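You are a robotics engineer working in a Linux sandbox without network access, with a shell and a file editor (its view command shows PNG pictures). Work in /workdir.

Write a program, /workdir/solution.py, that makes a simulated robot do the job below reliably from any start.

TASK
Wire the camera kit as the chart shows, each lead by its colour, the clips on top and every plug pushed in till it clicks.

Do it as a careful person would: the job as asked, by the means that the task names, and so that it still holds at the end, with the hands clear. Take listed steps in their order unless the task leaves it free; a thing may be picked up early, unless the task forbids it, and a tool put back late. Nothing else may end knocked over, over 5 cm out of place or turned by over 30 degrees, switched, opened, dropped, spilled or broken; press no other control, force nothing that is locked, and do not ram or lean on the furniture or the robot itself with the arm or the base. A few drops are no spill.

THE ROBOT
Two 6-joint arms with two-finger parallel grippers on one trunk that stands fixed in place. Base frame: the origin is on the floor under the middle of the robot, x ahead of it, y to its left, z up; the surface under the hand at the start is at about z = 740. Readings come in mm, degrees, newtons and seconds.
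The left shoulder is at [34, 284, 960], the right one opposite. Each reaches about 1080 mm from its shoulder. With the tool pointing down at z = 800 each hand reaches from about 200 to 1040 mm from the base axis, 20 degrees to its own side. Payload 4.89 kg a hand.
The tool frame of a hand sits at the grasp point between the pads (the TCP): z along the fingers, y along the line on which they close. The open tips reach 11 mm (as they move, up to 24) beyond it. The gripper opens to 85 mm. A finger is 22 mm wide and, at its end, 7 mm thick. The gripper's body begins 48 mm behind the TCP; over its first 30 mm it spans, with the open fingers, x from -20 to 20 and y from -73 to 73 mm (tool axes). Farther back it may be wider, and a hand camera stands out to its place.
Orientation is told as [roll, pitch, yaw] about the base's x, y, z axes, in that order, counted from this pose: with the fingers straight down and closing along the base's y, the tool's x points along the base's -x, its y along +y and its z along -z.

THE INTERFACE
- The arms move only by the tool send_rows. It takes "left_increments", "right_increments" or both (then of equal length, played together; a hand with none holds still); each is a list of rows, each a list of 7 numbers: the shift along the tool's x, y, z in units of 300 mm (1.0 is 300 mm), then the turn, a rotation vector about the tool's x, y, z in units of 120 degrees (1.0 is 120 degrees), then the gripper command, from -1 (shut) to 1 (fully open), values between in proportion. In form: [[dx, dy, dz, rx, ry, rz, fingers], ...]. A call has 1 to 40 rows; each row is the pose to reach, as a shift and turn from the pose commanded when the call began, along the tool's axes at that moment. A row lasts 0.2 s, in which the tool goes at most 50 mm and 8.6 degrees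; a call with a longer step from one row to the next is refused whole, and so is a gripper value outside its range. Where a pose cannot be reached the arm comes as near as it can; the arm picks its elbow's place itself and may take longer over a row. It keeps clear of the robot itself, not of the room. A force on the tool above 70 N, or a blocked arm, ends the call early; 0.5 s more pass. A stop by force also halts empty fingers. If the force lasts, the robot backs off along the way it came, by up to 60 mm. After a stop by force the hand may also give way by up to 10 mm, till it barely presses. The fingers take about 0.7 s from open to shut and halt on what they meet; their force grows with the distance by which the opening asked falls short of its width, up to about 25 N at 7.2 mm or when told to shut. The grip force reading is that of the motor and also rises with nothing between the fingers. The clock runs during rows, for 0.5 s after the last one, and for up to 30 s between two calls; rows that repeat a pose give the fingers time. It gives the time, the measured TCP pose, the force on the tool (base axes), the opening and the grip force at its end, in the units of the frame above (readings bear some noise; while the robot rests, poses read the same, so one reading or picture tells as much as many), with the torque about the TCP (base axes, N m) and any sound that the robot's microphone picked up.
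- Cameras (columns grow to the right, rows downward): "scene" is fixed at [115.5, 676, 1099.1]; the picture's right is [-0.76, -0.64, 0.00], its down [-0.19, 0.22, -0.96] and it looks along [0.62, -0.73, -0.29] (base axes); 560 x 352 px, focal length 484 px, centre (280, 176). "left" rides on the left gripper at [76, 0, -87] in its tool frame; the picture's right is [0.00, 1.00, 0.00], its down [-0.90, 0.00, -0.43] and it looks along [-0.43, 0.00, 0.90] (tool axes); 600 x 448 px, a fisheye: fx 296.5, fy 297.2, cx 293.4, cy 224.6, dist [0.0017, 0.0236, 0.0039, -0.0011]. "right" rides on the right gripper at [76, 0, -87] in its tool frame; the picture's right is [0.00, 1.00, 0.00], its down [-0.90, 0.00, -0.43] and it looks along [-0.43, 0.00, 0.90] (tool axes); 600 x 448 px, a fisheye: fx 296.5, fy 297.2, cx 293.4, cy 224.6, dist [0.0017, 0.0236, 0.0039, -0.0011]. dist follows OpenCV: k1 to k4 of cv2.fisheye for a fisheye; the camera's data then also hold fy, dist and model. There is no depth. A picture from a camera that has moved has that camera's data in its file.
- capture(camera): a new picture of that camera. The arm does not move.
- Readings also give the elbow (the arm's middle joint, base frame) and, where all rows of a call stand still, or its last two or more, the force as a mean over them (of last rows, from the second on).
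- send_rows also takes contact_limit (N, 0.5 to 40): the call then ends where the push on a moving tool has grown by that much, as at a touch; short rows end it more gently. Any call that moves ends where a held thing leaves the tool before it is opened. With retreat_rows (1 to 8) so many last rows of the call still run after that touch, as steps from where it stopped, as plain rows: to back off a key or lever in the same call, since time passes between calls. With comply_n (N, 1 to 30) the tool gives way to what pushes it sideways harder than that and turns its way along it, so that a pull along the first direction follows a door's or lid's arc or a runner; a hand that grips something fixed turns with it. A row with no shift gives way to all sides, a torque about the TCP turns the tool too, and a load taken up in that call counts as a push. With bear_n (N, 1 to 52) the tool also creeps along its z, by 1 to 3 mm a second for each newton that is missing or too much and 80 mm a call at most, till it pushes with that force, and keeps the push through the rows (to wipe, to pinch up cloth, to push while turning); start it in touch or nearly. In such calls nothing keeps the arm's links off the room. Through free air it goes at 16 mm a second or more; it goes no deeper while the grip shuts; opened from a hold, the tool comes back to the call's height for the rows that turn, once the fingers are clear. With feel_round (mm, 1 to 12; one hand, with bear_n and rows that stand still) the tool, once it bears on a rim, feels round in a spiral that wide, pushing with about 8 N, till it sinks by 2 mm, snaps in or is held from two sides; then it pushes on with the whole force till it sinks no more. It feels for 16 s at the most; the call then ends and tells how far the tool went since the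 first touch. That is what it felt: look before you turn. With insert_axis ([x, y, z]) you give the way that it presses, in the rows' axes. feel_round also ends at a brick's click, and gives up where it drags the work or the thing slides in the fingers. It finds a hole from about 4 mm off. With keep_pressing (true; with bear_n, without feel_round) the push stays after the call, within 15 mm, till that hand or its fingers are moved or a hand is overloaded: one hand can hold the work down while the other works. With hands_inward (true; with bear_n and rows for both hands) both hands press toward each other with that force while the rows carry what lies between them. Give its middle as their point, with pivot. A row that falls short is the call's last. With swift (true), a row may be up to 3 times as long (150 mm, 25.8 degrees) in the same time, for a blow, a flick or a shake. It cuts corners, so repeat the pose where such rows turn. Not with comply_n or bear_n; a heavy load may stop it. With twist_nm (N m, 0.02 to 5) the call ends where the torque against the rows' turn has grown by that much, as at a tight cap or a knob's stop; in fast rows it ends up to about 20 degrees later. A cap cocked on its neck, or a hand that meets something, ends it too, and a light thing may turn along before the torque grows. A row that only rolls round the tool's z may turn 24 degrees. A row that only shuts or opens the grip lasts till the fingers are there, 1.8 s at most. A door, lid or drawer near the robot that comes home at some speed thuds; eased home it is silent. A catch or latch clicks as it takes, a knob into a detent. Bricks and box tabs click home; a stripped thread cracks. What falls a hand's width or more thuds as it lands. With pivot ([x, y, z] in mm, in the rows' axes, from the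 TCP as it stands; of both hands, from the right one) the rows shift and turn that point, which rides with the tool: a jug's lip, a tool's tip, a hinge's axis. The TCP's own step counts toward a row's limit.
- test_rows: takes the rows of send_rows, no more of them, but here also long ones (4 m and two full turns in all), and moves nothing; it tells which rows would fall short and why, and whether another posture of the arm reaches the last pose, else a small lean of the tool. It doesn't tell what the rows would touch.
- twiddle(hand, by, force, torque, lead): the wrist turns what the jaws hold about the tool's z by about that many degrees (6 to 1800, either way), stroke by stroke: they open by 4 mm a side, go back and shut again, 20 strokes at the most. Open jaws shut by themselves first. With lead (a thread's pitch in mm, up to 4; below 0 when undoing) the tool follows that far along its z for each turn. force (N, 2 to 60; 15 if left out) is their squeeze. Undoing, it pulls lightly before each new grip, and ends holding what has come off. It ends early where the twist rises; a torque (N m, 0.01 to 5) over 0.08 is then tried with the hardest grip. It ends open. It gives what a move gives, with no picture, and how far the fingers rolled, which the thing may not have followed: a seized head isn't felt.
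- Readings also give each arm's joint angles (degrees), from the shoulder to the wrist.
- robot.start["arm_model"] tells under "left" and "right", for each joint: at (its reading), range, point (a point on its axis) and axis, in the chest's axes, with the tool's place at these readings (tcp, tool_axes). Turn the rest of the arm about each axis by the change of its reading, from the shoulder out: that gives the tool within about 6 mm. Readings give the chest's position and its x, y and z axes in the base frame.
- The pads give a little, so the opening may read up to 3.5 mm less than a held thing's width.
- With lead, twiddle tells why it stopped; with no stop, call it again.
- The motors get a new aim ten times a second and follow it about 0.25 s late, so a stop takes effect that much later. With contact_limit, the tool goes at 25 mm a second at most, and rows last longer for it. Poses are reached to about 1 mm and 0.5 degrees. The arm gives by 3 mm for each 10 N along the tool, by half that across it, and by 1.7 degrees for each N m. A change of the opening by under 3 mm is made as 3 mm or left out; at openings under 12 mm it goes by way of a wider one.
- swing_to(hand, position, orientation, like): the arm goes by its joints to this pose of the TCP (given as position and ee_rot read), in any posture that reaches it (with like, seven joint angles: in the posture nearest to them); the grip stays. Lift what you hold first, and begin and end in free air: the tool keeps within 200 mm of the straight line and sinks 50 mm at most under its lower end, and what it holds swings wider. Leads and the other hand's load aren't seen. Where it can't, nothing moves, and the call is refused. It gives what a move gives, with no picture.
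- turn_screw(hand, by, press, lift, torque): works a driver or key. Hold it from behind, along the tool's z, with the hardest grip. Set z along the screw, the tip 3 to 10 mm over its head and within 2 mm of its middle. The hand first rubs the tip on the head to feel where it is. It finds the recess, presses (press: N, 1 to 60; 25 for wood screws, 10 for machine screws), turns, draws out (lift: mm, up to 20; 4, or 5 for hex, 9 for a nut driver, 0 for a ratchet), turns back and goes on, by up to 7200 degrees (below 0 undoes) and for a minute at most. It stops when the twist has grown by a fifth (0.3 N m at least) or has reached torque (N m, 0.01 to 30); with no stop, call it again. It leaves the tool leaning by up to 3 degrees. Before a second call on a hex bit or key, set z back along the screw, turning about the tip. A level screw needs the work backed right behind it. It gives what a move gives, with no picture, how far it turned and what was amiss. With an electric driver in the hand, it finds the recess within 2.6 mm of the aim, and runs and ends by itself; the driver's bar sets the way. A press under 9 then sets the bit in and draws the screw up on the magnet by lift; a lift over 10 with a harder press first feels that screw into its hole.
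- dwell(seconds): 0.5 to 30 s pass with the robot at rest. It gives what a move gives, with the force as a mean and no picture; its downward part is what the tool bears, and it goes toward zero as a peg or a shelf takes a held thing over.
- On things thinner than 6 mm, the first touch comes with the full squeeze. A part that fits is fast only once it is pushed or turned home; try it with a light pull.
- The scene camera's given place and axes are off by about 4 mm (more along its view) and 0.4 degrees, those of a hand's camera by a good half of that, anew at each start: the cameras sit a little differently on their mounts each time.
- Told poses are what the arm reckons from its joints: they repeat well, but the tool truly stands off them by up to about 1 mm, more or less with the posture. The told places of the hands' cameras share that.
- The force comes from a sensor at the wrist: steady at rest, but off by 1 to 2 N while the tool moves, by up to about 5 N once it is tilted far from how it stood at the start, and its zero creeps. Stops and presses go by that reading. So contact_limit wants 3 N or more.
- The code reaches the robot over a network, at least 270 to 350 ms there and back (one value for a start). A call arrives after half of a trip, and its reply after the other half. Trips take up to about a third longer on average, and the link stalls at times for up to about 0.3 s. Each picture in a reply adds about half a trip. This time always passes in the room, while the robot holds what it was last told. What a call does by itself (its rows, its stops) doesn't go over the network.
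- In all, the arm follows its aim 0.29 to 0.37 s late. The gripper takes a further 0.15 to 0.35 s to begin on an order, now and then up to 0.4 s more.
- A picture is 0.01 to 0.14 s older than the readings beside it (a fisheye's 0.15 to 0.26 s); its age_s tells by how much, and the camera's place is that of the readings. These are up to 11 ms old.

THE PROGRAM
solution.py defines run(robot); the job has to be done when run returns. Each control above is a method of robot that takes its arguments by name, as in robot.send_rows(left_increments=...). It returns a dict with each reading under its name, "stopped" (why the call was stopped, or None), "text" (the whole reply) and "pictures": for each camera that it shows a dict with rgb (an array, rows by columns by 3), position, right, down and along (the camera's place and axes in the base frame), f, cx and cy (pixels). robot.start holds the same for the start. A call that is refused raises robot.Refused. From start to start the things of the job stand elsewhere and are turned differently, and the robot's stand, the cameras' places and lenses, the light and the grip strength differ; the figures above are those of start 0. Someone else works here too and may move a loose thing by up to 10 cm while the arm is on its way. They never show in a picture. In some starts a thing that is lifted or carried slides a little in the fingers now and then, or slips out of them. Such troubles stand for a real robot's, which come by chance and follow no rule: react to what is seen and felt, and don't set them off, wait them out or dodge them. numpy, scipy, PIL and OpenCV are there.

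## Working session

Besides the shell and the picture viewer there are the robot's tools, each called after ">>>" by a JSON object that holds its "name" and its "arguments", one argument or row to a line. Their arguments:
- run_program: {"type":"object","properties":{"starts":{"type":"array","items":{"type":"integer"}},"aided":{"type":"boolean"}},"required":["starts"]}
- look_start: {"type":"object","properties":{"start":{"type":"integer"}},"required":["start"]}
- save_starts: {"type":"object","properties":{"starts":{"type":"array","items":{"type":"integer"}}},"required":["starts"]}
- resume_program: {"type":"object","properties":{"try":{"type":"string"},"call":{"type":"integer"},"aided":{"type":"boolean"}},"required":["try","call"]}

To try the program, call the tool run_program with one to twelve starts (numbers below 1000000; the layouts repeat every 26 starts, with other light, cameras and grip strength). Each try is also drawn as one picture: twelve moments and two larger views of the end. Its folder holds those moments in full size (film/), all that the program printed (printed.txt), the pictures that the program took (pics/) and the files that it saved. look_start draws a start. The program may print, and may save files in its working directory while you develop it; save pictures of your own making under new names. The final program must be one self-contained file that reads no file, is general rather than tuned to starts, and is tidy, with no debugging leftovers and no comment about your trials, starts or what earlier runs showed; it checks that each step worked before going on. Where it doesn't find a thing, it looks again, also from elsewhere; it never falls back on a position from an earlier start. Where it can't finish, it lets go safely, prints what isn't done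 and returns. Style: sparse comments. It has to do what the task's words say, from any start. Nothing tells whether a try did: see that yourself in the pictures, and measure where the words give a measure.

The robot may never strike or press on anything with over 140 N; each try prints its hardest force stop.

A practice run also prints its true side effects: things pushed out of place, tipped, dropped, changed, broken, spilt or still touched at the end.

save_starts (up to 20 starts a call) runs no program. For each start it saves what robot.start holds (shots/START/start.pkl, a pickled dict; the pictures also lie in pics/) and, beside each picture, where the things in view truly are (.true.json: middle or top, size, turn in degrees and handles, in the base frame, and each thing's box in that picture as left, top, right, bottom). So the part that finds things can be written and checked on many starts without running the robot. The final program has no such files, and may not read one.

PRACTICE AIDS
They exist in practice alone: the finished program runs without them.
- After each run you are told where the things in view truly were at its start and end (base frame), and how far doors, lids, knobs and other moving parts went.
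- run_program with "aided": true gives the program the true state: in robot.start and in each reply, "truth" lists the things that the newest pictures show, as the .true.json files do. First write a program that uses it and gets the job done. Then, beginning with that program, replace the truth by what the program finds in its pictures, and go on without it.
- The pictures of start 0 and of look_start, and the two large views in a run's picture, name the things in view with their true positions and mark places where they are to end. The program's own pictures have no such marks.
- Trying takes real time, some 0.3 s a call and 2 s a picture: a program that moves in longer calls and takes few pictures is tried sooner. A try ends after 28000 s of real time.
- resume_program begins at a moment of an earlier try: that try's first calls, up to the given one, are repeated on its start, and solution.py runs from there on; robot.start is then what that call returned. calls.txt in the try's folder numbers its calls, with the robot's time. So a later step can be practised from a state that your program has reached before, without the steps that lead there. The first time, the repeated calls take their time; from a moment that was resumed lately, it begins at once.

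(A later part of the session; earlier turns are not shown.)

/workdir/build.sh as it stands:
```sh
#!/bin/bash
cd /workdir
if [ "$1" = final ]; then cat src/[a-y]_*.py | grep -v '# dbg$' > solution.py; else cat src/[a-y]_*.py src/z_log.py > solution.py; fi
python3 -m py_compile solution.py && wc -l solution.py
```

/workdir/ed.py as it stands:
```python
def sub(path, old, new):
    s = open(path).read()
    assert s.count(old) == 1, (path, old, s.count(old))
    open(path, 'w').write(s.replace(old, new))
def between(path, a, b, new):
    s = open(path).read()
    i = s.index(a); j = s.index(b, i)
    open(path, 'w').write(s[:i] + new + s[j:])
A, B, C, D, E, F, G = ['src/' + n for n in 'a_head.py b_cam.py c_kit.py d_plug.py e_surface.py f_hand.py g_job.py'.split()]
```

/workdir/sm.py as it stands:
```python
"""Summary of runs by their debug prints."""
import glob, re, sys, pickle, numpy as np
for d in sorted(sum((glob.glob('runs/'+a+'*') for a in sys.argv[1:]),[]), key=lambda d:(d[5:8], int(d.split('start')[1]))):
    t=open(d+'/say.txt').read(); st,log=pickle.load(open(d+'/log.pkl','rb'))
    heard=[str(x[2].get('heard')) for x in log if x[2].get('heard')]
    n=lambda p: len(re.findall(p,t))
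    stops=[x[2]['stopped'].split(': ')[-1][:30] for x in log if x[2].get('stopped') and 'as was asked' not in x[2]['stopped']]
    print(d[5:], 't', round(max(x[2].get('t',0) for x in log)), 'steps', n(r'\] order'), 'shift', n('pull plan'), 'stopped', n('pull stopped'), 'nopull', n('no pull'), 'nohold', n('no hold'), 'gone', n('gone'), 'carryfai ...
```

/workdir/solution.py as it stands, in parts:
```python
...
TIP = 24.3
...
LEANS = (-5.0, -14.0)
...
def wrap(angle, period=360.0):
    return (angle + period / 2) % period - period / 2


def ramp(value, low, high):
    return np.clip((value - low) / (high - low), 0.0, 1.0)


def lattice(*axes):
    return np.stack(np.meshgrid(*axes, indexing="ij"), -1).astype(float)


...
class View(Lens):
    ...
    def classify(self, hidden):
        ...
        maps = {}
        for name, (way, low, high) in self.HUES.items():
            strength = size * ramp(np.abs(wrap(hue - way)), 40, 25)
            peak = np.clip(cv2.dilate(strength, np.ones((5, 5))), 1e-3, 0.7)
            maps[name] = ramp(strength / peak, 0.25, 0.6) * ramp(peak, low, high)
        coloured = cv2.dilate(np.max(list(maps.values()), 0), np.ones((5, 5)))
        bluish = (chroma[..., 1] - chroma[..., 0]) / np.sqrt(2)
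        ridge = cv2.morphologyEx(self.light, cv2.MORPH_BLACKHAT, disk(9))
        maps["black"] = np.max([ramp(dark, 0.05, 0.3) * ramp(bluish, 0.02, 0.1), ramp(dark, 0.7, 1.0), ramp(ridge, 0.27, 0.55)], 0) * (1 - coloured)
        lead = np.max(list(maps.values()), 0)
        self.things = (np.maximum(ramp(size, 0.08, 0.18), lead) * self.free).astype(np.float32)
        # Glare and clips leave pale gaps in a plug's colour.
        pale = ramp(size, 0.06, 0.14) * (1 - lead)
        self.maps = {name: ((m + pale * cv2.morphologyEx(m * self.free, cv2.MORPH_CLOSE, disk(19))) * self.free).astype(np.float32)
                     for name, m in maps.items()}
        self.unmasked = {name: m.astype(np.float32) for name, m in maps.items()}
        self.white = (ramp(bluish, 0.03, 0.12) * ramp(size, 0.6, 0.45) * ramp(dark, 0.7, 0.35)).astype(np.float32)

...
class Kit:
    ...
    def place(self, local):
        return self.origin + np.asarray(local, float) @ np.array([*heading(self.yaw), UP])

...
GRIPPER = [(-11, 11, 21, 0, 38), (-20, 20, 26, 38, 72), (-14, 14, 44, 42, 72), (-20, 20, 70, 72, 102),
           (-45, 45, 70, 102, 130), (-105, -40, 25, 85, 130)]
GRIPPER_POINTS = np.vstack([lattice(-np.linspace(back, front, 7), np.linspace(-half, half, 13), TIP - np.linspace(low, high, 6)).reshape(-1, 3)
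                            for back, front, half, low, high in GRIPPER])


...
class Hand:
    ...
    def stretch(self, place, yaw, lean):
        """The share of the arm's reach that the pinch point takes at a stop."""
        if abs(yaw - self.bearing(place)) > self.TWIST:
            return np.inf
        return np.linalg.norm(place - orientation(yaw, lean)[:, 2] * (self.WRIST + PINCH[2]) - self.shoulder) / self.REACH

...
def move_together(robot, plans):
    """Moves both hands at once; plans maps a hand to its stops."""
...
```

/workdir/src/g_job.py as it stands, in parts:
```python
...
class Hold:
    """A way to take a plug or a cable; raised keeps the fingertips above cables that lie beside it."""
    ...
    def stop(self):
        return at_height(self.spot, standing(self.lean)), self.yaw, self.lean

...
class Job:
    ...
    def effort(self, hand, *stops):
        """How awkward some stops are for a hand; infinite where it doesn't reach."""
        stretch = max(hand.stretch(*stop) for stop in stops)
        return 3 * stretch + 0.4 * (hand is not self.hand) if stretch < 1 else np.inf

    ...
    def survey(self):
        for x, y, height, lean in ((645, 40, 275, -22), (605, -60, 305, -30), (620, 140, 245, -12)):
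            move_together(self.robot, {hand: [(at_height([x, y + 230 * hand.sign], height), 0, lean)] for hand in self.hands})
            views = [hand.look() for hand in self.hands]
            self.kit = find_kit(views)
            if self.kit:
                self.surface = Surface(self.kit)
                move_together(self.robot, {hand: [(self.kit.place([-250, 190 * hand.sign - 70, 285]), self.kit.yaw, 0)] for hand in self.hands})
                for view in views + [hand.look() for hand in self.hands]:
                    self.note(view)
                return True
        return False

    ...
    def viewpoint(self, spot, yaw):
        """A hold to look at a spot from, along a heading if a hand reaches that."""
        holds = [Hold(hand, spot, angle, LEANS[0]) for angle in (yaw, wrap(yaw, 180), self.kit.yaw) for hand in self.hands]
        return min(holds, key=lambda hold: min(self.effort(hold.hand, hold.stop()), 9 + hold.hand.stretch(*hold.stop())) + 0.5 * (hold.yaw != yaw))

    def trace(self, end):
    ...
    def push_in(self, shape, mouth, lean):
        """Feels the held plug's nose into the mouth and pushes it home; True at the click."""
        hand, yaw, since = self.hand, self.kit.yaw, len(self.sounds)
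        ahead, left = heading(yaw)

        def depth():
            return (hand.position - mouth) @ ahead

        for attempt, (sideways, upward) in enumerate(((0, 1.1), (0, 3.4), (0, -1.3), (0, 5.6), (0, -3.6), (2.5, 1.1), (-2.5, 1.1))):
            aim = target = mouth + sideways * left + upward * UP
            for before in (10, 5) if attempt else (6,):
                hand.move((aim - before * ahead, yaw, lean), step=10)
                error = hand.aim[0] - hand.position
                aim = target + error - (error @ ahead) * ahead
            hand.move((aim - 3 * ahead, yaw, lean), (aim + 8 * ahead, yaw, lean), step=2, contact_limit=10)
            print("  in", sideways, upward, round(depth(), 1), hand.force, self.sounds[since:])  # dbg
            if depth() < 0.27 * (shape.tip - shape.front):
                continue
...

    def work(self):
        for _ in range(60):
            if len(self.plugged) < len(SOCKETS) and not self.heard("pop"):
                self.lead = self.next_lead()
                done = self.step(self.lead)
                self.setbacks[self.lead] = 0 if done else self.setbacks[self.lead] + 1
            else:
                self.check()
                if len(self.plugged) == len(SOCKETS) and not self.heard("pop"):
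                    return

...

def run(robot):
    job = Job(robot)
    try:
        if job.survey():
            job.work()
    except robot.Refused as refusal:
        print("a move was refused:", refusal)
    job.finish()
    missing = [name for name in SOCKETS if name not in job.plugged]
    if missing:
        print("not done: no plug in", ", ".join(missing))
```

```bash
cd /workdir; awk 'length>140 {print FILENAME":"FNR": "length}' src/[a-g]*.py | head -50; cat runs/034_start152/say.txt | cut -c1-220 | grep -v "order\|home\| in 0\|nose moved\|press\|take " | head -90
```

```text
src/b_cam.py:106: 148
src/f_hand.py:4: 143
src/g_job.py:93: 144
src/g_job.py:139: 147
src/g_job.py:236: 250
src/g_job.py:251: 201
src/g_job.py:339: 268
src/g_job.py:454: 143
src/g_job.py:479: 314
src/g_job.py:512: 202
src/g_job.py:549: 153
src/g_job.py:567: 293
[9] blue 0 [([-238.0, -210.0], -32, 0.85), ([-184.0, -100.0], -34, 0.85)]
[9]     UPLINK [-184. -100.] -34 0.85 False upset 0.0
[9]     RECORDER [-238. -210.] -32 0.85 False upset 0.0
[11]   close UPLINK [-182.4  -99.8] -33 0.88 [0. 0.] ('left', 0, False, -5.0)
[26] yellow 0 [([-71.0, 83.0], 21, 0.85), ([-108.0, 207.0], 16, 0.81)]
[26]     YARD [-108.  207.] 16 0.81 False upset 0.0
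[26]     port 2 [-71.  83.] 21 0.85 False upset 0.0
[28]   close YARD [-106.   208.6] 17 0.87 [0. 0.] ('left', 0, False, -5.0)
[43] yellow 0 [([-71.0, 83.0], 21, 0.86)]
[45]   close port 2 [-68.2  84.7] 23 0.86 [0. 0.] ('left', 0, False, -5.0)
[60] red 0 [([-151.0, 91.0], -5, 0.88), ([-181.0, -43.0], -14, 0.87)]
[60]     DOOR [-151.   91.] -5 0.88 False upset 0.82
[60]     port 1 [-181.  -43.] -14 0.87 True upset 0.0
[62]   close port 1 [-178.9  -42.9] -13 0.9 [  0. 190.] ('left', 0, True, -5.0)
[76] red 0 [([-147.0, 100.0], 2, 0.89)]
[78]   close DOOR [-146.3   99.9] 2 0.89 [0. 0.] ('left', 0, False, -5.0)
[95] green 0 [([-128.0, -227.0], -28, 0.92), ([-71.0, -112.0], -27, 0.76)]
[95]     TILL [ -71. -112.] -27 0.76 None upset 0.53
[95]     port 4 [-128. -227.] -28 0.92 False upset 2.84
[97]   close TILL [ -70.7 -111.2] -27 0.79 [180.  33.] None
[97]   no pull
[99] green 3 [([-71.0, -111.0], -27, 0.79), ([-129.0, -227.0], -28, 0.86)]
[99]     TILL [ -71. -111.] -27 0.79 None upset 0.54
[99]     port 4 [-129. -227.] -28 0.86 False upset 2.82
[101]   close TILL [ -70.8 -111.5] -26 0.76 [189.  34.] None
[101]   no pull
[103] blue 0 [([-236.0, -228.0], -54, 0.82)]
[105]   close RECORDER [-234.4 -227.8] -54 0.88 [0. 0.] ('left', 0, False, -5.0)
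[120] green 6 [([-130.0, -227.0], -28, 0.86), ([-74.0, -112.0], -24, 0.76)]
[120]     TILL [ -74. -112.] -24 0.76 True upset 0.54
[120]     port 4 [-130. -227.] -28 0.86 False upset 2.85
[122]   close TILL [ -71.5 -110.7] -25 0.77 [133. 137.] None
[122]   pull plan green [-103.  -96.] -26 [ 9. 21.] back 35 turn 25 raised False clutter 6 cost 2.02 275
[124]   cable [-103.  -96.] -26 0.99 6
[136] green 7 [([-60.0, -76.0], -2, 0.89), ([-130.0, -227.0], -28, 0.86)]
[136]     TILL [-60. -76.] -2 0.89 False upset 0.54
[136]     port 4 [-130. -227.] -28 0.86 False upset 1.76
[138]   close TILL [-58.6 -75. ] -3 0.89 [0. 0.] ('left', 0, False, -5.0)
[153] green 0 [([-129.0, -224.0], -50, 0.87)]
[155]   close port 4 [-126.8 -222.9] -50 0.89 [21.  0.] None
[155]   pull plan green [-127. -223.] -50 [66. 54.] back 0 turn 50 raised False clutter 0 cost 0.89 185
[167] green 1 [([-61.0, -169.0], -30, 0.87)]
[169]   close port 4 [ -58.  -167.8] -30 0.9 [0. 0.] ('left', 0, False, -5.0)
[185] black 0 [([-197.0, -286.0], 27, 0.82), ([-140.0, -401.0], 25, 0.83)]
[185]     DC IN [-197. -286.] 27 0.82 False upset 0.13
[185]     SUPPLY [-140. -401.] 25 0.83 False upset 0.0
[187]   close SUPPLY [-139.4 -400.9] 27 0.87 [0. 0.] ('right', 0, False, -5.0)
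[201] black 0 [([-194.0, -279.0], 44, 0.85)]
[203]   close DC IN [-193.2 -279. ] 43 0.9 [0. 0.] ('right', 0, False, -5.0)
[297] real 1474 in calls 1365 pictures 44 140
```

```bash
cd /workdir; cat > /tmp/e2.py <<'EOF'
from ed import *
sub(B, '''        maps["black"] = np.max([ramp(dark, 0.05, 0.3) * ramp(bluish, 0.02, 0.1), ramp(dark, 0.7, 1.0), ramp(ridge, 0.27, 0.55)], 0) * (1 - coloured)
''', '''        signs = ramp(dark, 0.05, 0.3) * ramp(bluish, 0.02, 0.1), ramp(dark, 0.7, 1.0), ramp(ridge, 0.27, 0.55)
        maps["black"] = np.max(signs, 0) * (1 - coloured)
''')
sub(F, '''GRIPPER_POINTS = np.vstack([lattice(-np.linspace(back, front, 7), np.linspace(-half, half, 13), TIP - np.linspace(low, high, 6)).reshape(-1, 3)
                            for back, front, half, low, high in GRIPPER])
''', '''GRIPPER_POINTS = np.array([lattice(-np.linspace(back, front, 7), np.linspace(-half, half, 13), TIP - np.linspace(low, high, 6))
                           for back, front, half, low, high in GRIPPER]).reshape(-1, 3)
''')
sub(G, '''        holds = [Hold(hand, spot, angle, LEANS[0]) for angle in (yaw, wrap(yaw, 180), self.kit.yaw) for hand in self.hands]
        return min(holds, key=lambda hold: min(self.effort(hold.hand, hold.stop()), 9 + hold.hand.stretch(*hold.stop())) + 0.5 * (hold.yaw != yaw))
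''', '''        def cost(hold):
            return min(self.effort(hold.hand, hold.stop()), 9 + hold.hand.stretch(*hold.stop())) + 0.5 * (hold.yaw != yaw)

        holds = [Hold(hand, spot, angle, LEANS[0]) for angle in (yaw, wrap(yaw, 180), self.kit.yaw) for hand in self.hands]
        return min(holds, key=cost)
''')
sub(G, '''                move_together(self.robot, {hand: [(self.kit.place([-250, 190 * hand.sign - 70, 285]), self.kit.yaw, 0)] for hand in self.hands})
''', '''                lookouts = {hand: [(self.kit.place([-250, 190 * hand.sign - 70, 285]), self.kit.yaw, 0)] for hand in self.hands}
                move_together(self.robot, lookouts)
''')
sub(G, '''        for attempt, (sideways, upward) in enumerate(((0, 1.1), (0, 3.4), (0, -1.3), (0, 5.6), (0, -3.6), (2.5, 1.1), (-2.5, 1.1))):
''', '''        offsets = (0, 1.1), (0, 3.4), (0, -1.3), (0, 5.6), (0, -3.6), (2.5, 1.1), (-2.5, 1.1)
        for attempt, (sideways, upward) in enumerate(offsets):
''')
between(G, 'def run(robot):', '    missing = [name', '''def run(robot):
    job = Job(robot)
    for stage in (job.work, job.finish):
        try:
            stage()
        except robot.Refused as refusal:
            print("a move was refused:", refusal)
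''')
sub(G, '''    def work(self):
        for _ in range(60):
''', '''    def work(self):
        if not self.survey():
            print("the devices weren't found")
            return
        for _ in range(60):
''')
EOF
PYTHONPATH=. python3 /tmp/e2.py; ./build.sh final; awk 'length>140' solution.py;  ./build.sh; tail -n 45 src/g_job.py; python3 -c "
import solution as s; print(s.GRIPPER_POINTS.shape)"
```

```text
1468 solution.py
1530 solution.py
        else:
            hand.move((mouth - 25 * ahead + 30 * UP, yaw, lean), step=12)
            there = self.sees_plug(socket)
        print("press", socket, hand.width, self.kit.local(hand.position - mouth + self.kit.origin).round(1), there, self.sounds)  # dbg
        hand.let_go(NARROW)
        if not there:
            del self.plugged[socket]

    def check(self):
        """Pushes every plug home again, since a tug on a lead draws its plugs out without a sound."""
        self.sounds.clear()
        for socket in sorted(self.plugged, key=lambda name: (self.plugged[name][0] is not self.hand, SOCKETS[name])):
            self.press(socket)

    def work(self):
        if not self.survey():
            print("the devices weren't found")
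            return
        for _ in range(60):
            if len(self.plugged) < len(SOCKETS) and not self.heard("pop"):
                self.lead = self.next_lead()
                done = self.step(self.lead)
                self.setbacks[self.lead] = 0 if done else self.setbacks[self.lead] + 1
            else:
                self.check()
                if len(self.plugged) == len(SOCKETS) and not self.heard("pop"):
                    return

    def finish(self):
        if self.hand and self.hand.opening == 0:
            self.set_down()
        for hand in self.hands:
            self.park(hand)


def run(robot):
    job = Job(robot)
    for stage in (job.work, job.finish):
        try:
            stage()
        except robot.Refused as refusal:
            print("a move was refused:", refusal)
    missing = [name for name in SOCKETS if name not in job.plugged]
    if missing:
        print("not done: no plug in", ", ".join(missing))
(3276, 3)
```

>>> {"name": "run_program", "arguments": {
  "starts": [117,118,119,120,123,124,125,127,129,132,134,135]
}}

```text
start 117: the program ran to its end; ended at 680 s after 302 calls; force stops 0; side effects: none; picture: runs/035_start117/film.png
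truly, at the start (base frame, mm): red lead middle [568.0, 215.0, 744.0]; red plug middle [714.0, 250.0, 746.0], turned -103.0 degrees; red plug middle [665.0, 102.0, 747.0], turned -114.0 degrees; yellow lead middle [642.0, 477.0, 743.0]; yellow plug middle [785.0, 463.0, 746.0], turned -122.0 degrees; yellow plug middle [717.0, 354.0, 746.0], turned -122.0 degrees; green lead middle [659.0, 87.0, 743.0]; green plug middle [801.0, 89.0, 746.0], turned -116.0 degrees; green plug middle [747.0, -27.0, 746.0], turned -116.0 degrees; blue lead middle [597.0, -138.0, 743.0]; blue plug middle [722.0, -68.0, 746.0], turned -87.0 degrees; blue plug middle [728.0, -196.0, 746.0], turned -87.0 degrees; black lead middle [536.0, -296.0, 743.0]; black plug middle [669.0, -248.0, 746.0], turned -97.0 degrees; black plug middle [654.0, -375.0, 746.0], turned -97.0 degrees
truly, at the end (base frame, mm): red lead middle [709.0, 242.0, 752.0]; red plug middle [819.0, 390.0, 766.0], turned -90.0 degrees; red plug middle [819.0, 95.0, 766.0], turned -90.0 degrees; yellow lead middle [697.0, 177.0, 753.0]; yellow plug middle [819.0, 285.0, 766.0], turned -90.0 degrees; yellow plug middle [818.0, 66.0, 766.0], turned -90.0 degrees; green lead middle [694.0, 94.0, 751.0]; green plug middle [819.0, 180.0, 766.0], turned -90.0 degrees; green plug middle [819.0, 8.0, 766.0], turned -90.0 degrees; blue lead middle [692.0, -85.0, 750.0]; blue plug middle [819.0, -23.0, 766.0], turned -90.0 degrees; blue plug middle [819.0, -155.0, 766.0], turned -90.0 degrees; black lead middle [707.0, -200.0, 752.0]; black plug middle [817.0, -58.0, 766.0], turned -90.0 degrees; black plug middle [817.0, -342.0, 766.0], turned -90.0 degrees
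real 1739 in calls 1626 pictures 45 162

start 118: the program ran to its end; ended at 607 s after 262 calls; force stops 0; side effects: none; picture: runs/035_start118/film.png
truly, at the start (base frame, mm): red lead middle [638.0, 27.0, 743.0]; red plug middle [755.0, 111.0, 746.0], turned -81.0 degrees; red plug middle [775.0, -16.0, 746.0], turned -81.0 degrees; yellow lead middle [651.0, 247.0, 743.0]; yellow plug middle [741.0, 358.0, 746.0], turned -66.0 degrees; yellow plug middle [794.0, 241.0, 746.0], turned -66.0 degrees; green lead middle [636.0, -196.0, 745.0]; green plug middle [733.0, -91.0, 747.0], turned -69.0 degrees; green plug middle [781.0, -213.0, 746.0], turned -73.0 degrees; blue lead middle [652.0, -199.0, 744.0]; blue plug middle [781.0, -144.0, 746.0], turned -93.0 degrees; blue plug middle [776.0, -274.0, 746.0], turned -90.0 degrees; black lead middle [530.0, -393.0, 743.0]; black plug middle [652.0, -323.0, 746.0], turned -87.0 degrees; black plug middle [659.0, -451.0, 746.0], turned -87.0 degrees
truly, at the end (base frame, mm): red lead middle [711.0, 184.0, 750.0]; red plug middle [819.0, 340.0, 766.0], turned -90.0 degrees; red plug middle [818.0, 45.0, 766.0], turned -90.0 degrees; yellow lead middle [701.0, 146.0, 751.0]; yellow plug middle [819.0, 235.0, 766.0], turned -90.0 degrees; yellow plug middle [819.0, 16.0, 766.0], turned -90.0 degrees; green lead middle [708.0, 1.0, 754.0]; green plug middle [818.0, 130.0, 766.0], turned -90.0 degrees; green plug middle [819.0, -42.0, 766.0], turned -90.0 degrees; blue lead middle [711.0, -88.0, 750.0]; blue plug middle [819.0, -73.0, 766.0], turned -90.0 degrees; blue plug middle [819.0, -205.0, 766.0], turned -90.0 degrees; black lead middle [707.0, -250.0, 751.0]; black plug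 middle [817.0, -108.0, 766.0], turned -90.0 degrees; black plug middle [817.0, -392.0, 766.0], turned -90.0 degrees
real 1474 in calls 1393 pictures 35 132

start 119: the program ran to its end; ended at 738 s after 350 calls; force stops 0; side effects: none; picture: runs/035_start119/film.png
truly, at the start (base frame, mm): red lead middle [534.0, 100.0, 744.0]; red plug middle [624.0, 220.0, 747.0], turned -57.0 degrees; red plug middle [668.0, 105.0, 747.0], turned -60.0 degrees; yellow lead middle [577.0, 261.0, 743.0]; yellow plug middle [662.0, 367.0, 746.0], turned -70.0 degrees; yellow plug middle [728.0, 254.0, 746.0], turned -66.0 degrees; green lead middle [598.0, 110.0, 745.0]; green plug middle [742.0, 132.0, 746.0], turned -102.0 degrees; green plug middle [701.0, 18.0, 747.0], turned -106.0 degrees; blue lead middle [654.0, 66.0, 743.0]; blue plug middle [798.0, 61.0, 746.0], turned -119.0 degrees; blue plug middle [734.0, -51.0, 746.0], turned -114.0 degrees; black lead middle [708.0, -314.0, 743.0]; black plug middle [825.0, -234.0, 746.0], turned -83.0 degrees; black plug middle [841.0, -361.0, 746.0], turned -83.0 degrees
truly, at the end (base frame, mm): red lead middle [709.0, 291.0, 752.0]; red plug middle [819.0, 440.0, 766.0], turned -90.0 degrees; red plug middle [818.0, 145.0, 766.0], turned -90.0 degrees; yellow lead middle [698.0, 229.0, 749.0]; yellow plug middle [819.0, 335.0, 766.0], turned -90.0 degrees; yellow plug middle [818.0, 116.0, 766.0], turned -90.0 degrees; green lead middle [696.0, 124.0, 752.0]; green plug middle [819.0, 230.0, 766.0], turned -90.0 degrees; green plug middle [818.0, 58.0, 766.0], turned -90.0 degrees; blue lead middle [693.0, -28.0, 751.0]; blue plug middle [818.0, 27.0, 766.0], turned -90.0 degrees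; blue plug middle [819.0, -105.0, 766.0], turned -90.0 degrees; black lead middle [707.0, -148.0, 751.0]; black plug middle [817.0, -8.0, 766.0], turned -90.0 degrees; black plug middle [817.0, -292.0, 766.0], turned -90.0 degrees
real 1975 in calls 1839 pictures 53 181

start 120: the program ran to its end; ended at 648 s after 275 calls; force stops 0; side effects: none; picture: runs/035_start120/film.png
truly, at the start (base frame, mm): red lead middle [541.0, 53.0, 743.0]; red plug middle [683.0, 50.0, 746.0], turned -117.0 degrees; red plug middle [626.0, -63.0, 746.0], turned -117.0 degrees; yellow lead middle [617.0, 212.0, 743.0]; yellow plug middle [727.0, 304.0, 746.0], turned -76.0 degrees; yellow plug middle [757.0, 179.0, 746.0], turned -76.0 degrees; green lead middle [610.0, 32.0, 744.0]; green plug middle [740.0, 60.0, 746.0], turned -112.0 degrees; green plug middle [720.0, -80.0, 746.0], turned -111.0 degrees; blue lead middle [650.0, -189.0, 743.0]; blue plug middle [793.0, -202.0, 746.0], turned -122.0 degrees; blue plug middle [726.0, -311.0, 746.0], turned -122.0 degrees; black lead middle [573.0, -478.0, 743.0]; black plug middle [666.0, -372.0, 746.0], turned -68.0 degrees; black plug middle [714.0, -491.0, 746.0], turned -68.0 degrees
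truly, at the end (base frame, mm): red lead middle [710.0, 133.0, 753.0]; red plug middle [819.0, 290.0, 766.0], turned -90.0 degrees; red plug middle [818.0, -5.0, 766.0], turned -91.0 degrees; yellow lead middle [709.0, 104.0, 755.0]; yellow plug middle [819.0, 185.0, 766.0], turned -90.0 degrees; yellow plug middle [819.0, -34.0, 766.0], turned -90.0 degrees; green lead middle [711.0, 42.0, 752.0]; green plug middle [818.0, 80.0, 766.0], turned -90.0 degrees; green plug middle [819.0, -92.0, 766.0], turned -90.0 degrees; blue lead middle [692.0, -184.0, 750.0]; blue plug middle [818.0, -123.0, 766.0], turned -90.0 degrees; blue plug middle [819.0, -255.0, 766.0], turned -90.0 degrees; black lead middle [707.0, -300.0, 752.0]; black plug middle [817.0, -158.0, 766.0], turned -90.0 degrees; black plug middle [817.0, -442.0, 766.0], turned -90.0 degrees
real 1572 in calls 1487 pictures 38 143

start 123: the program ran to its end; ended at 554 s after 263 calls; force stops 0; side effects: none; picture: runs/035_start123/film.png
truly, at the start (base frame, mm): red lead middle [659.0, 253.0, 743.0]; red plug middle [794.0, 303.0, 746.0], turned -96.0 degrees; red plug middle [780.0, 175.0, 746.0], turned -96.0 degrees; yellow lead middle [631.0, 390.0, 743.0]; yellow plug middle [732.0, 492.0, 746.0], turned -71.0 degrees; yellow plug middle [773.0, 371.0, 746.0], turned -71.0 degrees; green lead middle [618.0, 54.0, 743.0]; green plug middle [743.0, 117.0, 746.0], turned -88.0 degrees; green plug middle [750.0, -11.0, 746.0], turned -91.0 degrees; blue lead middle [612.0, 29.0, 744.0]; blue plug middle [754.0, 28.0, 746.0], turned -114.0 degrees; blue plug middle [698.0, -87.0, 746.0], turned -117.0 degrees; black lead middle [552.0, -239.0, 743.0]; black plug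 middle [650.0, -137.0, 746.0], turned -70.0 degrees; black plug middle [693.0, -257.0, 746.0], turned -70.0 degrees
truly, at the end (base frame, mm): red lead middle [710.0, 292.0, 752.0]; red plug middle [819.0, 440.0, 766.0], turned -90.0 degrees; red plug middle [819.0, 145.0, 766.0], turned -90.0 degrees; yellow lead middle [697.0, 229.0, 752.0]; yellow plug middle [819.0, 335.0, 766.0], turned -90.0 degrees; yellow plug middle [818.0, 116.0, 766.0], turned -89.0 degrees; green lead middle [694.0, 137.0, 751.0]; green plug middle [818.0, 230.0, 766.0], turned -90.0 degrees; green plug middle [819.0, 58.0, 766.0], turned -90.0 degrees; blue lead middle [696.0, -15.0, 751.0]; blue plug middle [819.0, 27.0, 766.0], turned -90.0 degrees; blue plug middle [819.0, -105.0, 766.0], turned -90.0 degrees; black lead middle [707.0, -150.0, 751.0]; black plug middle [817.0, -8.0, 766.0], turned -90.0 degrees; black plug middle [817.0, -292.0, 766.0], turned -90.0 degrees
real 1376 in calls 1295 pictures 36 119

start 124: the program ran to its end; ended at 629 s after 281 calls; force stops 0; side effects: none; picture: runs/035_start124/film.png
truly, at the start (base frame, mm): red lead middle [643.0, 142.0, 743.0]; red plug middle [784.0, 168.0, 746.0], turned -106.0 degrees; red plug middle [748.0, 45.0, 746.0], turned -106.0 degrees; yellow lead middle [687.0, 447.0, 743.0]; yellow plug middle [829.0, 433.0, 746.0], turned -122.0 degrees; yellow plug middle [762.0, 325.0, 746.0], turned -122.0 degrees; green lead middle [645.0, 45.0, 744.0]; green plug middle [779.0, 97.0, 746.0], turned -95.0 degrees; green plug middle [767.0, -30.0, 746.0], turned -95.0 degrees; blue lead middle [637.0, -198.0, 743.0]; blue plug middle [720.0, -81.0, 746.0], turned -62.0 degrees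; blue plug middle [781.0, -194.0, 746.0], turned -62.0 degrees; black lead middle [670.0, -419.0, 743.0]; black plug middle [749.0, -302.0, 746.0], turned -61.0 degrees; black plug middle [811.0, -414.0, 746.0], turned -61.0 degrees
truly, at the end (base frame, mm): red lead middle [762.0, 231.0, 753.0]; red plug middle [869.0, 390.0, 766.0], turned -90.0 degrees; red plug middle [869.0, 95.0, 766.0], turned -90.0 degrees; yellow lead middle [751.0, 196.0, 753.0]; yellow plug middle [869.0, 285.0, 766.0], turned -90.0 degrees; yellow plug middle [869.0, 66.0, 766.0], turned -90.0 degrees; green lead middle [743.0, 97.0, 750.0]; green plug middle [868.0, 180.0, 766.0], turned -90.0 degrees; green plug middle [868.0, 8.0, 766.0], turned -90.0 degrees; blue lead middle [742.0, -85.0, 750.0]; blue plug middle [869.0, -23.0, 766.0], turned -90.0 degrees; blue plug middle [869.0, -155.0, 766.0], turned -90.0 degrees; black lead middle [757.0, -199.0, 751.0]; black plug middle [867.0, -58.0, 766.0], turned -90.0 degrees; black plug middle [867.0, -342.0, 766.0], turned -90.0 degrees
real 1496 in calls 1411 pictures 38 136

start 125: the program ran to its end; ended at 568 s after 263 calls; force stops 0; side effects: none; picture: runs/035_start125/film.png
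truly, at the start (base frame, mm): red lead middle [715.0, 165.0, 744.0]; red plug middle [842.0, 238.0, 746.0], turned -87.0 degrees; red plug middle [842.0, 112.0, 747.0], turned -83.0 degrees; yellow lead middle [590.0, 135.0, 743.0]; yellow plug middle [689.0, 245.0, 746.0], turned -64.0 degrees; yellow plug middle [727.0, 129.0, 747.0], turned -67.0 degrees; green lead middle [705.0, 29.0, 744.0]; green plug middle [843.0, 43.0, 746.0], turned -114.0 degrees; green plug middle [804.0, -81.0, 746.0], turned -112.0 degrees; blue lead middle [609.0, -240.0, 743.0]; blue plug middle [733.0, -168.0, 746.0], turned -86.0 degrees; blue plug middle [742.0, -296.0, 746.0], turned -86.0 degrees; black lead middle [688.0, -460.0, 743.0]; black plug middle [825.0, -424.0, 746.0], turned -102.0 degrees; black plug middle [798.0, -549.0, 746.0], turned -102.0 degrees
truly, at the end (base frame, mm): red lead middle [760.0, 143.0, 751.0]; red plug middle [869.0, 290.0, 766.0], turned -90.0 degrees; red plug middle [868.0, -5.0, 766.0], turned -90.0 degrees; yellow lead middle [747.0, 73.0, 753.0]; yellow plug middle [869.0, 185.0, 766.0], turned -90.0 degrees; yellow plug middle [868.0, -34.0, 766.0], turned -89.0 degrees; green lead middle [744.0, 4.0, 751.0]; green plug middle [869.0, 80.0, 766.0], turned -90.0 degrees; green plug middle [869.0, -92.0, 766.0], turned -90.0 degrees; blue lead middle [742.0, -185.0, 750.0]; blue plug middle [869.0, -123.0, 766.0], turned -90.0 degrees; blue plug middle [869.0, -255.0, 766.0], turned -90.0 degrees; black lead middle [757.0, -298.0, 752.0]; black plug middle [867.0, -158.0, 766.0], turned -90.0 degrees; black plug middle [867.0, -442.0, 766.0], turned -90.0 degrees
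real 1387 in calls 1297 pictures 36 139

start 127: the program ran to its end; ended at 786 s after 351 calls; force stops 0; side effects: none; picture: runs/035_start127/film.png
truly, at the start (base frame, mm): red lead middle [653.0, 58.0, 744.0]; red plug middle [763.0, 148.0, 746.0], turned -78.0 degrees; red plug middle [793.0, 23.0, 746.0], turned -77.0 degrees; yellow lead middle [776.0, 495.0, 743.0]; yellow plug middle [919.0, 480.0, 746.0], turned -123.0 degrees; yellow plug middle [850.0, 372.0, 746.0], turned -123.0 degrees; green lead middle [674.0, 40.0, 743.0]; green plug middle [826.0, 75.0, 746.0], turned -101.0 degrees; green plug middle [772.0, -48.0, 746.0], turned -95.0 degrees; blue lead middle [550.0, -60.0, 745.0]; blue plug middle [674.0, 14.0, 748.0], turned -84.0 degrees; blue plug middle [681.0, -119.0, 746.0], turned -88.0 degrees; black lead middle [575.0, -260.0, 743.0]; black plug middle [683.0, -169.0, 746.0], turned -77.0 degrees; black plug middle [713.0, -293.0, 746.0], turned -77.0 degrees
truly, at the end (base frame, mm): red lead middle [761.0, 234.0, 753.0]; red plug middle [869.0, 390.0, 766.0], turned -90.0 degrees; red plug middle [868.0, 95.0, 766.0], turned -90.0 degrees; yellow lead middle [752.0, 198.0, 752.0]; yellow plug middle [869.0, 285.0, 766.0], turned -90.0 degrees; yellow plug middle [868.0, 66.0, 766.0], turned -90.0 degrees; green lead middle [743.0, 90.0, 750.0]; green plug middle [868.0, 180.0, 766.0], turned -90.0 degrees; green plug middle [869.0, 8.0, 766.0], turned -90.0 degrees; blue lead middle [741.0, -90.0, 750.0]; blue plug middle [868.0, -23.0, 766.0], turned -90.0 degrees; blue plug middle [869.0, -155.0, 766.0], turned -90.0 degrees; black lead middle [757.0, -200.0, 752.0]; black plug middle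 [867.0, -58.0, 766.0], turned -90.0 degrees
real 2168 in calls 2041 pictures 52 182

start 129: the program ran to its end; ended at 647 s after 296 calls; force stops 0; side effects: none; picture: runs/035_start129/film.png
truly, at the start (base frame, mm): red lead middle [615.0, 193.0, 743.0]; red plug middle [745.0, 253.0, 746.0], turned -92.0 degrees; red plug middle [741.0, 125.0, 746.0], turned -92.0 degrees; yellow lead middle [537.0, 331.0, 743.0]; yellow plug middle [684.0, 336.0, 746.0], turned -115.0 degrees; yellow plug middle [621.0, 215.0, 747.0], turned -116.0 degrees; green lead middle [703.0, -60.0, 743.0]; green plug middle [802.0, 36.0, 746.0], turned -78.0 degrees; green plug middle [829.0, -89.0, 746.0], turned -78.0 degrees; blue lead middle [528.0, -61.0, 743.0]; blue plug middle [651.0, 13.0, 746.0], turned -85.0 degrees; blue plug middle [661.0, -114.0, 746.0], turned -85.0 degrees; black lead middle [562.0, -291.0, 743.0]; black plug middle [702.0, -271.0, 746.0], turned -109.0 degrees; black plug middle [661.0, -392.0, 746.0], turned -109.0 degrees
truly, at the end (base frame, mm): red lead middle [709.0, 242.0, 751.0]; red plug middle [818.0, 390.0, 766.0], turned -90.0 degrees; red plug middle [819.0, 95.0, 766.0], turned -90.0 degrees; yellow lead middle [697.0, 172.0, 753.0]; yellow plug middle [819.0, 285.0, 766.0], turned -90.0 degrees; yellow plug middle [818.0, 66.0, 766.0], turned -90.0 degrees; green lead middle [703.0, 86.0, 751.0]; green plug middle [819.0, 180.0, 766.0], turned -90.0 degrees; green plug middle [819.0, 8.0, 766.0], turned -90.0 degrees; blue lead middle [692.0, -92.0, 750.0]; blue plug middle [818.0, -23.0, 766.0], turned -90.0 degrees; blue plug middle [819.0, -155.0, 766.0], turned -90.0 degrees; black lead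 middle [707.0, -200.0, 752.0]; black plug middle [817.0, -58.0, 766.0], turned -90.0 degrees; black plug middle [817.0, -342.0, 766.0], turned -90.0 degrees
real 1686 in calls 1584 pictures 43 153

start 132: the program ran to its end; ended at 590 s after 260 calls; force stops 0; side effects: none; picture: runs/035_start132/film.png
truly, at the start (base frame, mm): red lead middle [528.0, 233.0, 744.0]; red plug middle [671.0, 234.0, 746.0], turned -116.0 degrees; red plug middle [615.0, 119.0, 747.0], turned -116.0 degrees; yellow lead middle [582.0, 363.0, 743.0]; yellow plug middle [714.0, 419.0, 746.0], turned -94.0 degrees; yellow plug middle [705.0, 291.0, 746.0], turned -94.0 degrees; green lead middle [595.0, 157.0, 743.0]; green plug middle [737.0, 176.0, 746.0], turned -109.0 degrees; green plug middle [696.0, 55.0, 746.0], turned -109.0 degrees; blue lead middle [479.0, -130.0, 743.0]; blue plug middle [547.0, -4.0, 746.0], turned -55.0 degrees; blue plug middle [620.0, -109.0, 746.0], turned -56.0 degrees; black lead middle [462.0, -235.0, 744.0]; black plug middle [591.0, -177.0, 747.0], turned -90.0 degrees; black plug middle [586.0, -306.0, 746.0], turned -96.0 degrees
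truly, at the end (base frame, mm): red lead middle [660.0, 236.0, 752.0]; red plug middle [769.0, 390.0, 766.0], turned -90.0 degrees; red plug middle [769.0, 95.0, 766.0], turned -90.0 degrees; yellow lead middle [653.0, 200.0, 753.0]; yellow plug middle [769.0, 285.0, 766.0], turned -90.0 degrees; yellow plug middle [768.0, 66.0, 766.0], turned -90.0 degrees; green lead middle [643.0, 99.0, 750.0]; green plug middle [768.0, 180.0, 766.0], turned -90.0 degrees; green plug middle [769.0, 8.0, 766.0], turned -90.0 degrees; blue lead middle [642.0, -85.0, 750.0]; blue plug middle [769.0, -23.0, 766.0], turned -90.0 degrees; blue plug middle [769.0, -155.0, 766.0], turned -90.0 degrees; black lead middle [657.0, -200.0, 751.0]; black plug middle [767.0, -58.0, 766.0], turned -90.0 degrees; black plug middle [767.0, -342.0, 765.0], turned -90.0 degrees
real 1502 in calls 1419 pictures 35 125

start 134: the program ran to its end; ended at 581 s after 261 calls; force stops 0; side effects: none; picture: runs/035_start134/film.png
truly, at the start (base frame, mm): red lead middle [668.0, 51.0, 744.0]; red plug middle [789.0, 128.0, 746.0], turned -84.0 degrees; red plug middle [802.0, 0.0, 746.0], turned -84.0 degrees; yellow lead middle [570.0, 165.0, 743.0]; yellow plug middle [673.0, 265.0, 746.0], turned -72.0 degrees; yellow plug middle [712.0, 143.0, 746.0], turned -72.0 degrees; green lead middle [579.0, -55.0, 743.0]; green plug middle [689.0, 36.0, 746.0], turned -77.0 degrees; green plug middle [718.0, -89.0, 746.0], turned -77.0 degrees; blue lead middle [656.0, -184.0, 743.0]; blue plug middle [792.0, -141.0, 746.0], turned -99.0 degrees; blue plug middle [772.0, -268.0, 746.0], turned -99.0 degrees; black lead middle [542.0, -213.0, 744.0]; black plug middle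 [684.0, -219.0, 746.0], turned -119.0 degrees; black plug middle [621.0, -330.0, 746.0], turned -119.0 degrees
truly, at the end (base frame, mm): red lead middle [715.0, 173.0, 755.0]; red plug middle [818.0, 340.0, 766.0], turned -90.0 degrees; red plug middle [819.0, 45.0, 766.0], turned -90.0 degrees; yellow lead middle [699.0, 142.0, 751.0]; yellow plug middle [819.0, 235.0, 766.0], turned -90.0 degrees; yellow plug middle [818.0, 16.0, 766.0], turned -90.0 degrees; green lead middle [701.0, 12.0, 752.0]; green plug middle [819.0, 130.0, 766.0], turned -90.0 degrees; green plug middle [819.0, -42.0, 766.0], turned -90.0 degrees; blue lead middle [694.0, -160.0, 750.0]; blue plug middle [819.0, -73.0, 766.0], turned -90.0 degrees; blue plug middle [819.0, -205.0, 766.0], turned -90.0 degrees; black lead middle [715.0, -229.0, 754.0]; black plug middle [817.0, -108.0, 766.0], turned -91.0 degrees; black plug middle [817.0, -392.0, 766.0], turned -90.0 degrees
real 1442 in calls 1352 pictures 36 140

start 135: the program ran to its end; ended at 614 s after 278 calls; force stops 0; side effects: none; picture: runs/035_start135/film.png
truly, at the start (base frame, mm): red lead middle [609.0, 45.0, 744.0]; red plug middle [748.0, 83.0, 746.0], turned -100.0 degrees; red plug middle [723.0, -40.0, 746.0], turned -101.0 degrees; yellow lead middle [673.0, 314.0, 743.0]; yellow plug middle [816.0, 308.0, 746.0], turned -119.0 degrees; yellow plug middle [755.0, 196.0, 746.0], turned -119.0 degrees; green lead middle [680.0, 16.0, 743.0]; green plug middle [830.0, 61.0, 746.0], turned -97.0 degrees; green plug middle [782.0, -63.0, 746.0], turned -91.0 degrees; blue lead middle [635.0, -303.0, 743.0]; blue plug middle [737.0, -202.0, 746.0], turned -72.0 degrees;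 blue plug middle [776.0, -324.0, 746.0], turned -72.0 degrees; black lead middle [692.0, -474.0, 743.0]; black plug middle [789.0, -371.0, 746.0], turned -70.0 degrees; black plug middle [832.0, -491.0, 746.0], turned -70.0 degrees
truly, at the end (base frame, mm): red lead middle [764.0, 123.0, 756.0]; red plug middle [868.0, 290.0, 766.0], turned -90.0 degrees; red plug middle [869.0, -5.0, 766.0], turned -90.0 degrees; yellow lead middle [749.0, 92.0, 754.0]; yellow plug middle [869.0, 185.0, 766.0], turned -90.0 degrees; yellow plug middle [869.0, -34.0, 766.0], turned -90.0 degrees; green lead middle [743.0, -2.0, 751.0]; green plug middle [869.0, 80.0, 766.0], turned -90.0 degrees; green plug middle [869.0, -92.0, 766.0], turned -90.0 degrees; blue lead middle [742.0, -185.0, 750.0]; blue plug middle [869.0, -123.0, 766.0], turned -90.0 degrees; blue plug middle [868.0, -255.0, 766.0], turned -90.0 degrees; black lead middle [757.0, -300.0, 752.0]; black plug middle [867.0, -158.0, 766.0], turned -90.0 degrees; black plug middle [867.0, -442.0, 766.0], turned -90.0 degrees
real 1494 in calls 1399 pictures 39 145
```

```bash
cd /workdir; python3 sm.py 035; rm -rf old/src_v11_035; cp -r src old/src_v11_035; for s in 119 127; do echo == $s; cut -c1-170 runs/035_start$s/say.txt | grep -v "order\|home\| in 0 1.1\|nose moved\|press\|take \|upset"; done; grep press runs/035_start127/say.txt | cut -c1-120
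```

```text
035_start117 t 679 steps 13 shift 2 stopped 0 nopull 0 nohold 0 gone 2 carryfail 0 looks 11 first 10 retry 0 tilt 0 press 10 heard {'snap': 10}  
035_start118 t 607 steps 10 shift 0 stopped 0 nopull 0 nohold 0 gone 0 carryfail 0 looks 10 first 10 retry 0 tilt 0 press 10 heard {'snap': 10}  
035_start119 t 738 steps 16 shift 5 stopped 0 nopull 0 nohold 1 gone 0 carryfail 0 looks 10 first 10 retry 0 tilt 0 press 10 heard {'snap': 10}  
035_start120 t 648 steps 11 shift 0 stopped 0 nopull 0 nohold 0 gone 0 carryfail 1 looks 11 first 10 retry 0 tilt 0 press 10 heard {'snap': 10}  
035_start123 t 554 steps 10 shift 0 stopped 0 nopull 0 nohold 0 gone 0 carryfail 0 looks 10 first 10 retry 0 tilt 0 press 10 heard {'snap': 10}  
035_start124 t 629 steps 12 shift 2 stopped 0 nopull 0 nohold 1 gone 0 carryfail 0 looks 10 first 10 retry 0 tilt 0 press 10 heard {'snap': 10}  
035_start125 t 567 steps 10 shift 0 stopped 0 nopull 0 nohold 0 gone 0 carryfail 0 looks 10 first 10 retry 0 tilt 1 press 10 heard {'snap': 10}  
035_start127 t 786 steps 16 shift 6 stopped 0 nopull 0 nohold 1 gone 0 carryfail 0 looks 10 first 10 retry 0 tilt 0 press 10 heard {'snap': 10}  
035_start129 t 647 steps 12 shift 2 stopped 0 nopull 0 nohold 0 gone 0 carryfail 0 looks 11 first 10 retry 0 tilt 0 press 10 heard {'snap': 10}  
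035_start132 t 590 steps 10 shift 0 stopped 0 nopull 0 nohold 0 gone 0 carryfail 0 looks 10 first 10 retry 0 tilt 0 press 10 heard {'snap': 10}  
035_start134 t 580 steps 10 shift 0 stopped 0 nopull 0 nohold 0 gone 0 carryfail 0 looks 10 first 10 retry 0 tilt 0 press 10 heard {'snap': 10}  
035_start135 t 614 steps 11 shift 1 stopped 0 nopull 0 nohold 0 gone 0 carryfail 0 looks 12 first 10 retry 0 tilt 0 press 10 heard {'snap': 10}  
== 119
[9] green 0 [([-93.0, -13.0], -11, 0.89), ([-134.0, -127.0], -16, 0.87)]
[11]   close TILL [-92.6 -13.1] -12 0.9 [0. 0.] ('left', 0, False, -5.0)
[26] green 0 [([-130.0, -124.0], -32, 0.88)]
[28]   close port 4 [-128.5 -124.8] -32 0.9 [0. 0.] ('left', 0, False, -5.0)
[43] yellow 0 [([-106.0, 105.0], 29, 0.87), ([-176.0, 218.0], 20, 0.84)]
[45]   close YARD [-174.4  218. ] 21 0.87 [0. 0.] ('left', 0, False, -5.0)
[60] yellow 0 [([-92.0, 86.0], 31, 0.79)]
[62]   close port 2 [-92.4  86.5] 33 0.78 [57. 99.] None
[62]   pull plan yellow [-122.   68.] 29 [ 25. -23.] back 35 turn -33 raised False clutter 7 cost 1.36 100
[64]   cable [-122.   68.] 29 1.0 7
[76] yellow 1 [([-59.0, 42.0], -4, 0.86)]
[78]   close port 2 [-58.2  42.4] -3 0.87 [0. 0.] ('left', 0, False, -5.0)
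[93] red 0 [([-167.0, -45.0], 32, 0.88), ([-164.0, 69.0], 19, 0.6)]
[95]   close port 1 [-165.   -44.8] 34 0.89 [0. 2.] ('left', 0, False, -5.0)
[110] red 0 [([-163.0, 70.0], 13, 0.67)]
[112]   close DOOR [-161.6   70.1] 14 0.78 [179.   3.] None
[112]   pull plan red [-214.   54.] 22 [22. 61.] back 55 turn -14 raised False clutter 18 cost 2.84 39
[114]   cable [-214.   54.] 22 1.0 18
[126] red 1 [([-136.0, 132.0], 13, 0.89)]
[128]   close DOOR [-135.1  131.8] 13 0.9 [0. 0.] ('left', 0, False, -5.0)
[145] blue 0 [([-100.0, -195.0], -25, 0.9), ([-41.0, -80.0], -27, 0.69)]
[147]   close RECORDER [ -99.5 -195.4] -24 0.9 [0. 0.] ('left', 0, False, -5.0)
[164] blue 0 [([-92.0, -82.0], -2, 0.0)]
[164]   close UPLINK [-92.3 -82.4] -2 0.0 [180.   5.] None
[164]   pull plan blue [-185.  -93.] 35 [-42. -36.] back 95 turn 0 raised False clutter 0 cost 3.14 26
[166]   cable [-185.  -94.] 35 0.98 0
[178] blue 1 [([-84.0, -75.0], 20, 0.81)]
[180]   close UPLINK [-84.2 -75.7] 19 0.85 [  9. 146.] ('left', 0, True, -5.0)
[182]   no hold 11.4 20.4
[187] blue 2 [([-84.0, -71.0], 16, 0.87)]
[189]   close UPLINK [-84.7 -72.2] 18 0.88 [  0. 148.] None
[189]   pull plan blue [-85. -72.] 18 [ 24. -54.] back 0 turn -18 raised True clutter 0 cost 2.23 136
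[200] blue 3 [([-65.0, -118.0], -17, 0.83)]
[202]   close UPLINK [ -61.9 -120.5] -18 0.89 [0. 0.] ('left', 0, False, -5.0)
[220] black 0 [([-7.0, -379.0], 8, 0.88), ([9.0, -505.0], 7, 0.84)]
[222]   close SUPPLY [   9.6 -507. ] 8 0.94 [0. 0.] None
[222]   pull plan black [ -25. -512.] 7 [-72.  59.] back 35 turn -9 raised False clutter 0 cost 1.93 320
[224]   cable [ -25. -512.] 7 0.93 0
[238] black 1 [([-64.0, -454.0], 0, 0.88), ([-15.0, -382.0], -8, 0.87)]
[240]   close DC IN [ -13.4 -381.9] -7 0.91 [0. 0.] ('right', 3, False, -14.0)
[254] black 0 [([-60.0, -445.0], -39, 0.84)]
[256]   close SUPPLY [ -58.2 -444.2] -39 0.87 [0. 0.] ('right', 0, False, -5.0)
[350] real 1975 in calls 1839 pictures 53 181
== 127
[9] blue 0 [([-206.0, -213.0], 2, 0.87), ([-211.0, -80.0], 5, 0.86)]
[11]   close RECORDER [-204.6 -212.2] 2 0.89 [0. 0.] ('right', 0, False, -5.0)
[26] red 0 [([-122.0, 53.0], 12, 0.88), ([-93.0, -73.0], 12, 0.89)]
[29]   close port 1 [-92.3 -72.6] 13 0.9 [0. 0.] ('left', 0, False, -5.0)
[44] green 0 [([-115.0, -143.0], -6, 0.88), ([-65.0, -19.0], -9, 0.86)]
[46]   close port 4 [-113.2 -141.7] -5 0.9 [0. 0.] ('left', 0, False, -5.0)
[61] blue 0 [([-185.0, -27.0], 79, 0.86)]
[63]   close UPLINK [-182.   -25.7] 78 0.88 [0. 0.] ('left', 0, False, -5.0)
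[80] green 0 [([-60.0, -17.0], -15, 0.9)]
[82]   close TILL [-60.  -17.3] -15 0.9 [  0. 132.] None
[82]   pull plan green [-113.   -2.] -16 [-2. 39.] back 55 turn 15 raised False clutter 17 cost 1.94 160
[84]   cable [-113.   -2.] -16 0.99 17
[96] green 1 [([-64.0, 33.0], -2, 0.82)]
[98]   close TILL [-58.1  33.7] -4 0.89 [0. 0.] ('left', 0, False, -5.0)
[117] yellow 0 [([35.0, 389.0], -32, 0.91), ([-34.0, 280.0], -33, 0.89)]
[119]   close port 2 [-35.4 282.1] -34 0.83 [0. 0.] ('left', 0, False, -5.0)
[134] yellow 0 [([-31.0, 289.0], 48, 0.85)]
[136]   close YARD [-29.2 290.3] 49 0.83 [0. 0.] None
[136]   pull plan yellow [-38. 280.] 49 [-35.  17.] back 14 turn -49 raised False clutter 0 cost 1.16 242
[148] yellow 1 [([-68.0, 298.0], 51, 0.85)]
[150]   close YARD [-64.2 299.7] 48 0.84 [0. 0.] ('left', 0, False, -5.0)
[165] red 0 [([-121.0, 64.0], 13, 0.77)]
[167]   close DOOR [-119.9   64.9] 12 0.83 [ 20. 110.] None
[167]   pull plan red [-105.   68.] 12 [ 60. 225.] back -15 turn -11 raised True clutter 11 cost 1.54 100
[171]   no hold 13.2 3.6
[176] red 1 [([-121.0, 66.0], 12, 0.64)]
[178]   close DOOR [-119.5   66.8] 13 0.72 [120.  27.] None
[178]   pull plan red [-247.   18.] 45 [-24. -36.] back 100.0 turn 0 raised False clutter 0 cost 5.42 21
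[180]   cable [-246.   18.] 45 0.99 0
[192] red 2 [([-161.0, 64.0], 37, 0.61)]
[194]   close DOOR [-159.7   64.5] 35 0.71 [123.   4.] None
[194]   pull plan red [-222.   24.] 30 [-84. -30.] back 75 turn 0 raised False clutter 14 cost 5.18 38
[196]   cable [-222.   24.] 30 0.98 14
[207] red 3 [([-245.0, 80.0], 64, 0.86)]
[209]   close DOOR [-242.8   81.6] 63 0.89 [0. 0.] ('left', 0, False, -5.0)
[225] black 0 [([-172.0, -388.0], 13, 0.85), ([-201.0, -262.0], 14, 0.83)]
[227]   close SUPPLY [-171.5 -387.1] 13 0.91 [0. 0.] ('right', 0, False, -5.0)
[241] black 0 [([-197.0, -262.0], 34, 0.87)]
[243]   close DC IN [-196.7 -262.4] 34 0.91 [28.  0.] None
[243]   pull plan black [-197. -262.] 34 [132. 102.] back 0 turn -33 raised False clutter 0 cost 0.73 139
[255] black 1 [([-61.0, -163.0], 34, 0.83)]
[257]   close DC IN [ -61.8 -162.7] 34 0.91 [0. 0.] ('right', 0, False, -5.0)
[351] real 2168 in calls 2041 pictures 52 182
[274] press SUPPLY 12.9 [-23.8   0.3  -0.6] True []
[282] press RECORDER 13.9 [-24.5   0.3   0.3] True []
[290] press DC IN 12.9 [-24.    0.   -0.4] True []
[299] press UPLINK 13.9 [-25.5  -0.6   2. ] True []
[307] press port 4 13.9 [-24.3  -0.4   2.5] True []
[315] press port 2 13.9 [-23.7  -0.4   2.4] True []
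[323] press port 1 13.9 [-24.5   0.1   2.8] True []
[331] press TILL 13.9 [-25.   -0.4  -0.7] True []
[339] press YARD 13.9 [-24.5  -0.1  -0.3] True []
[347] press DOOR 13.9 [-24.6   0.5   0.2] True []
```

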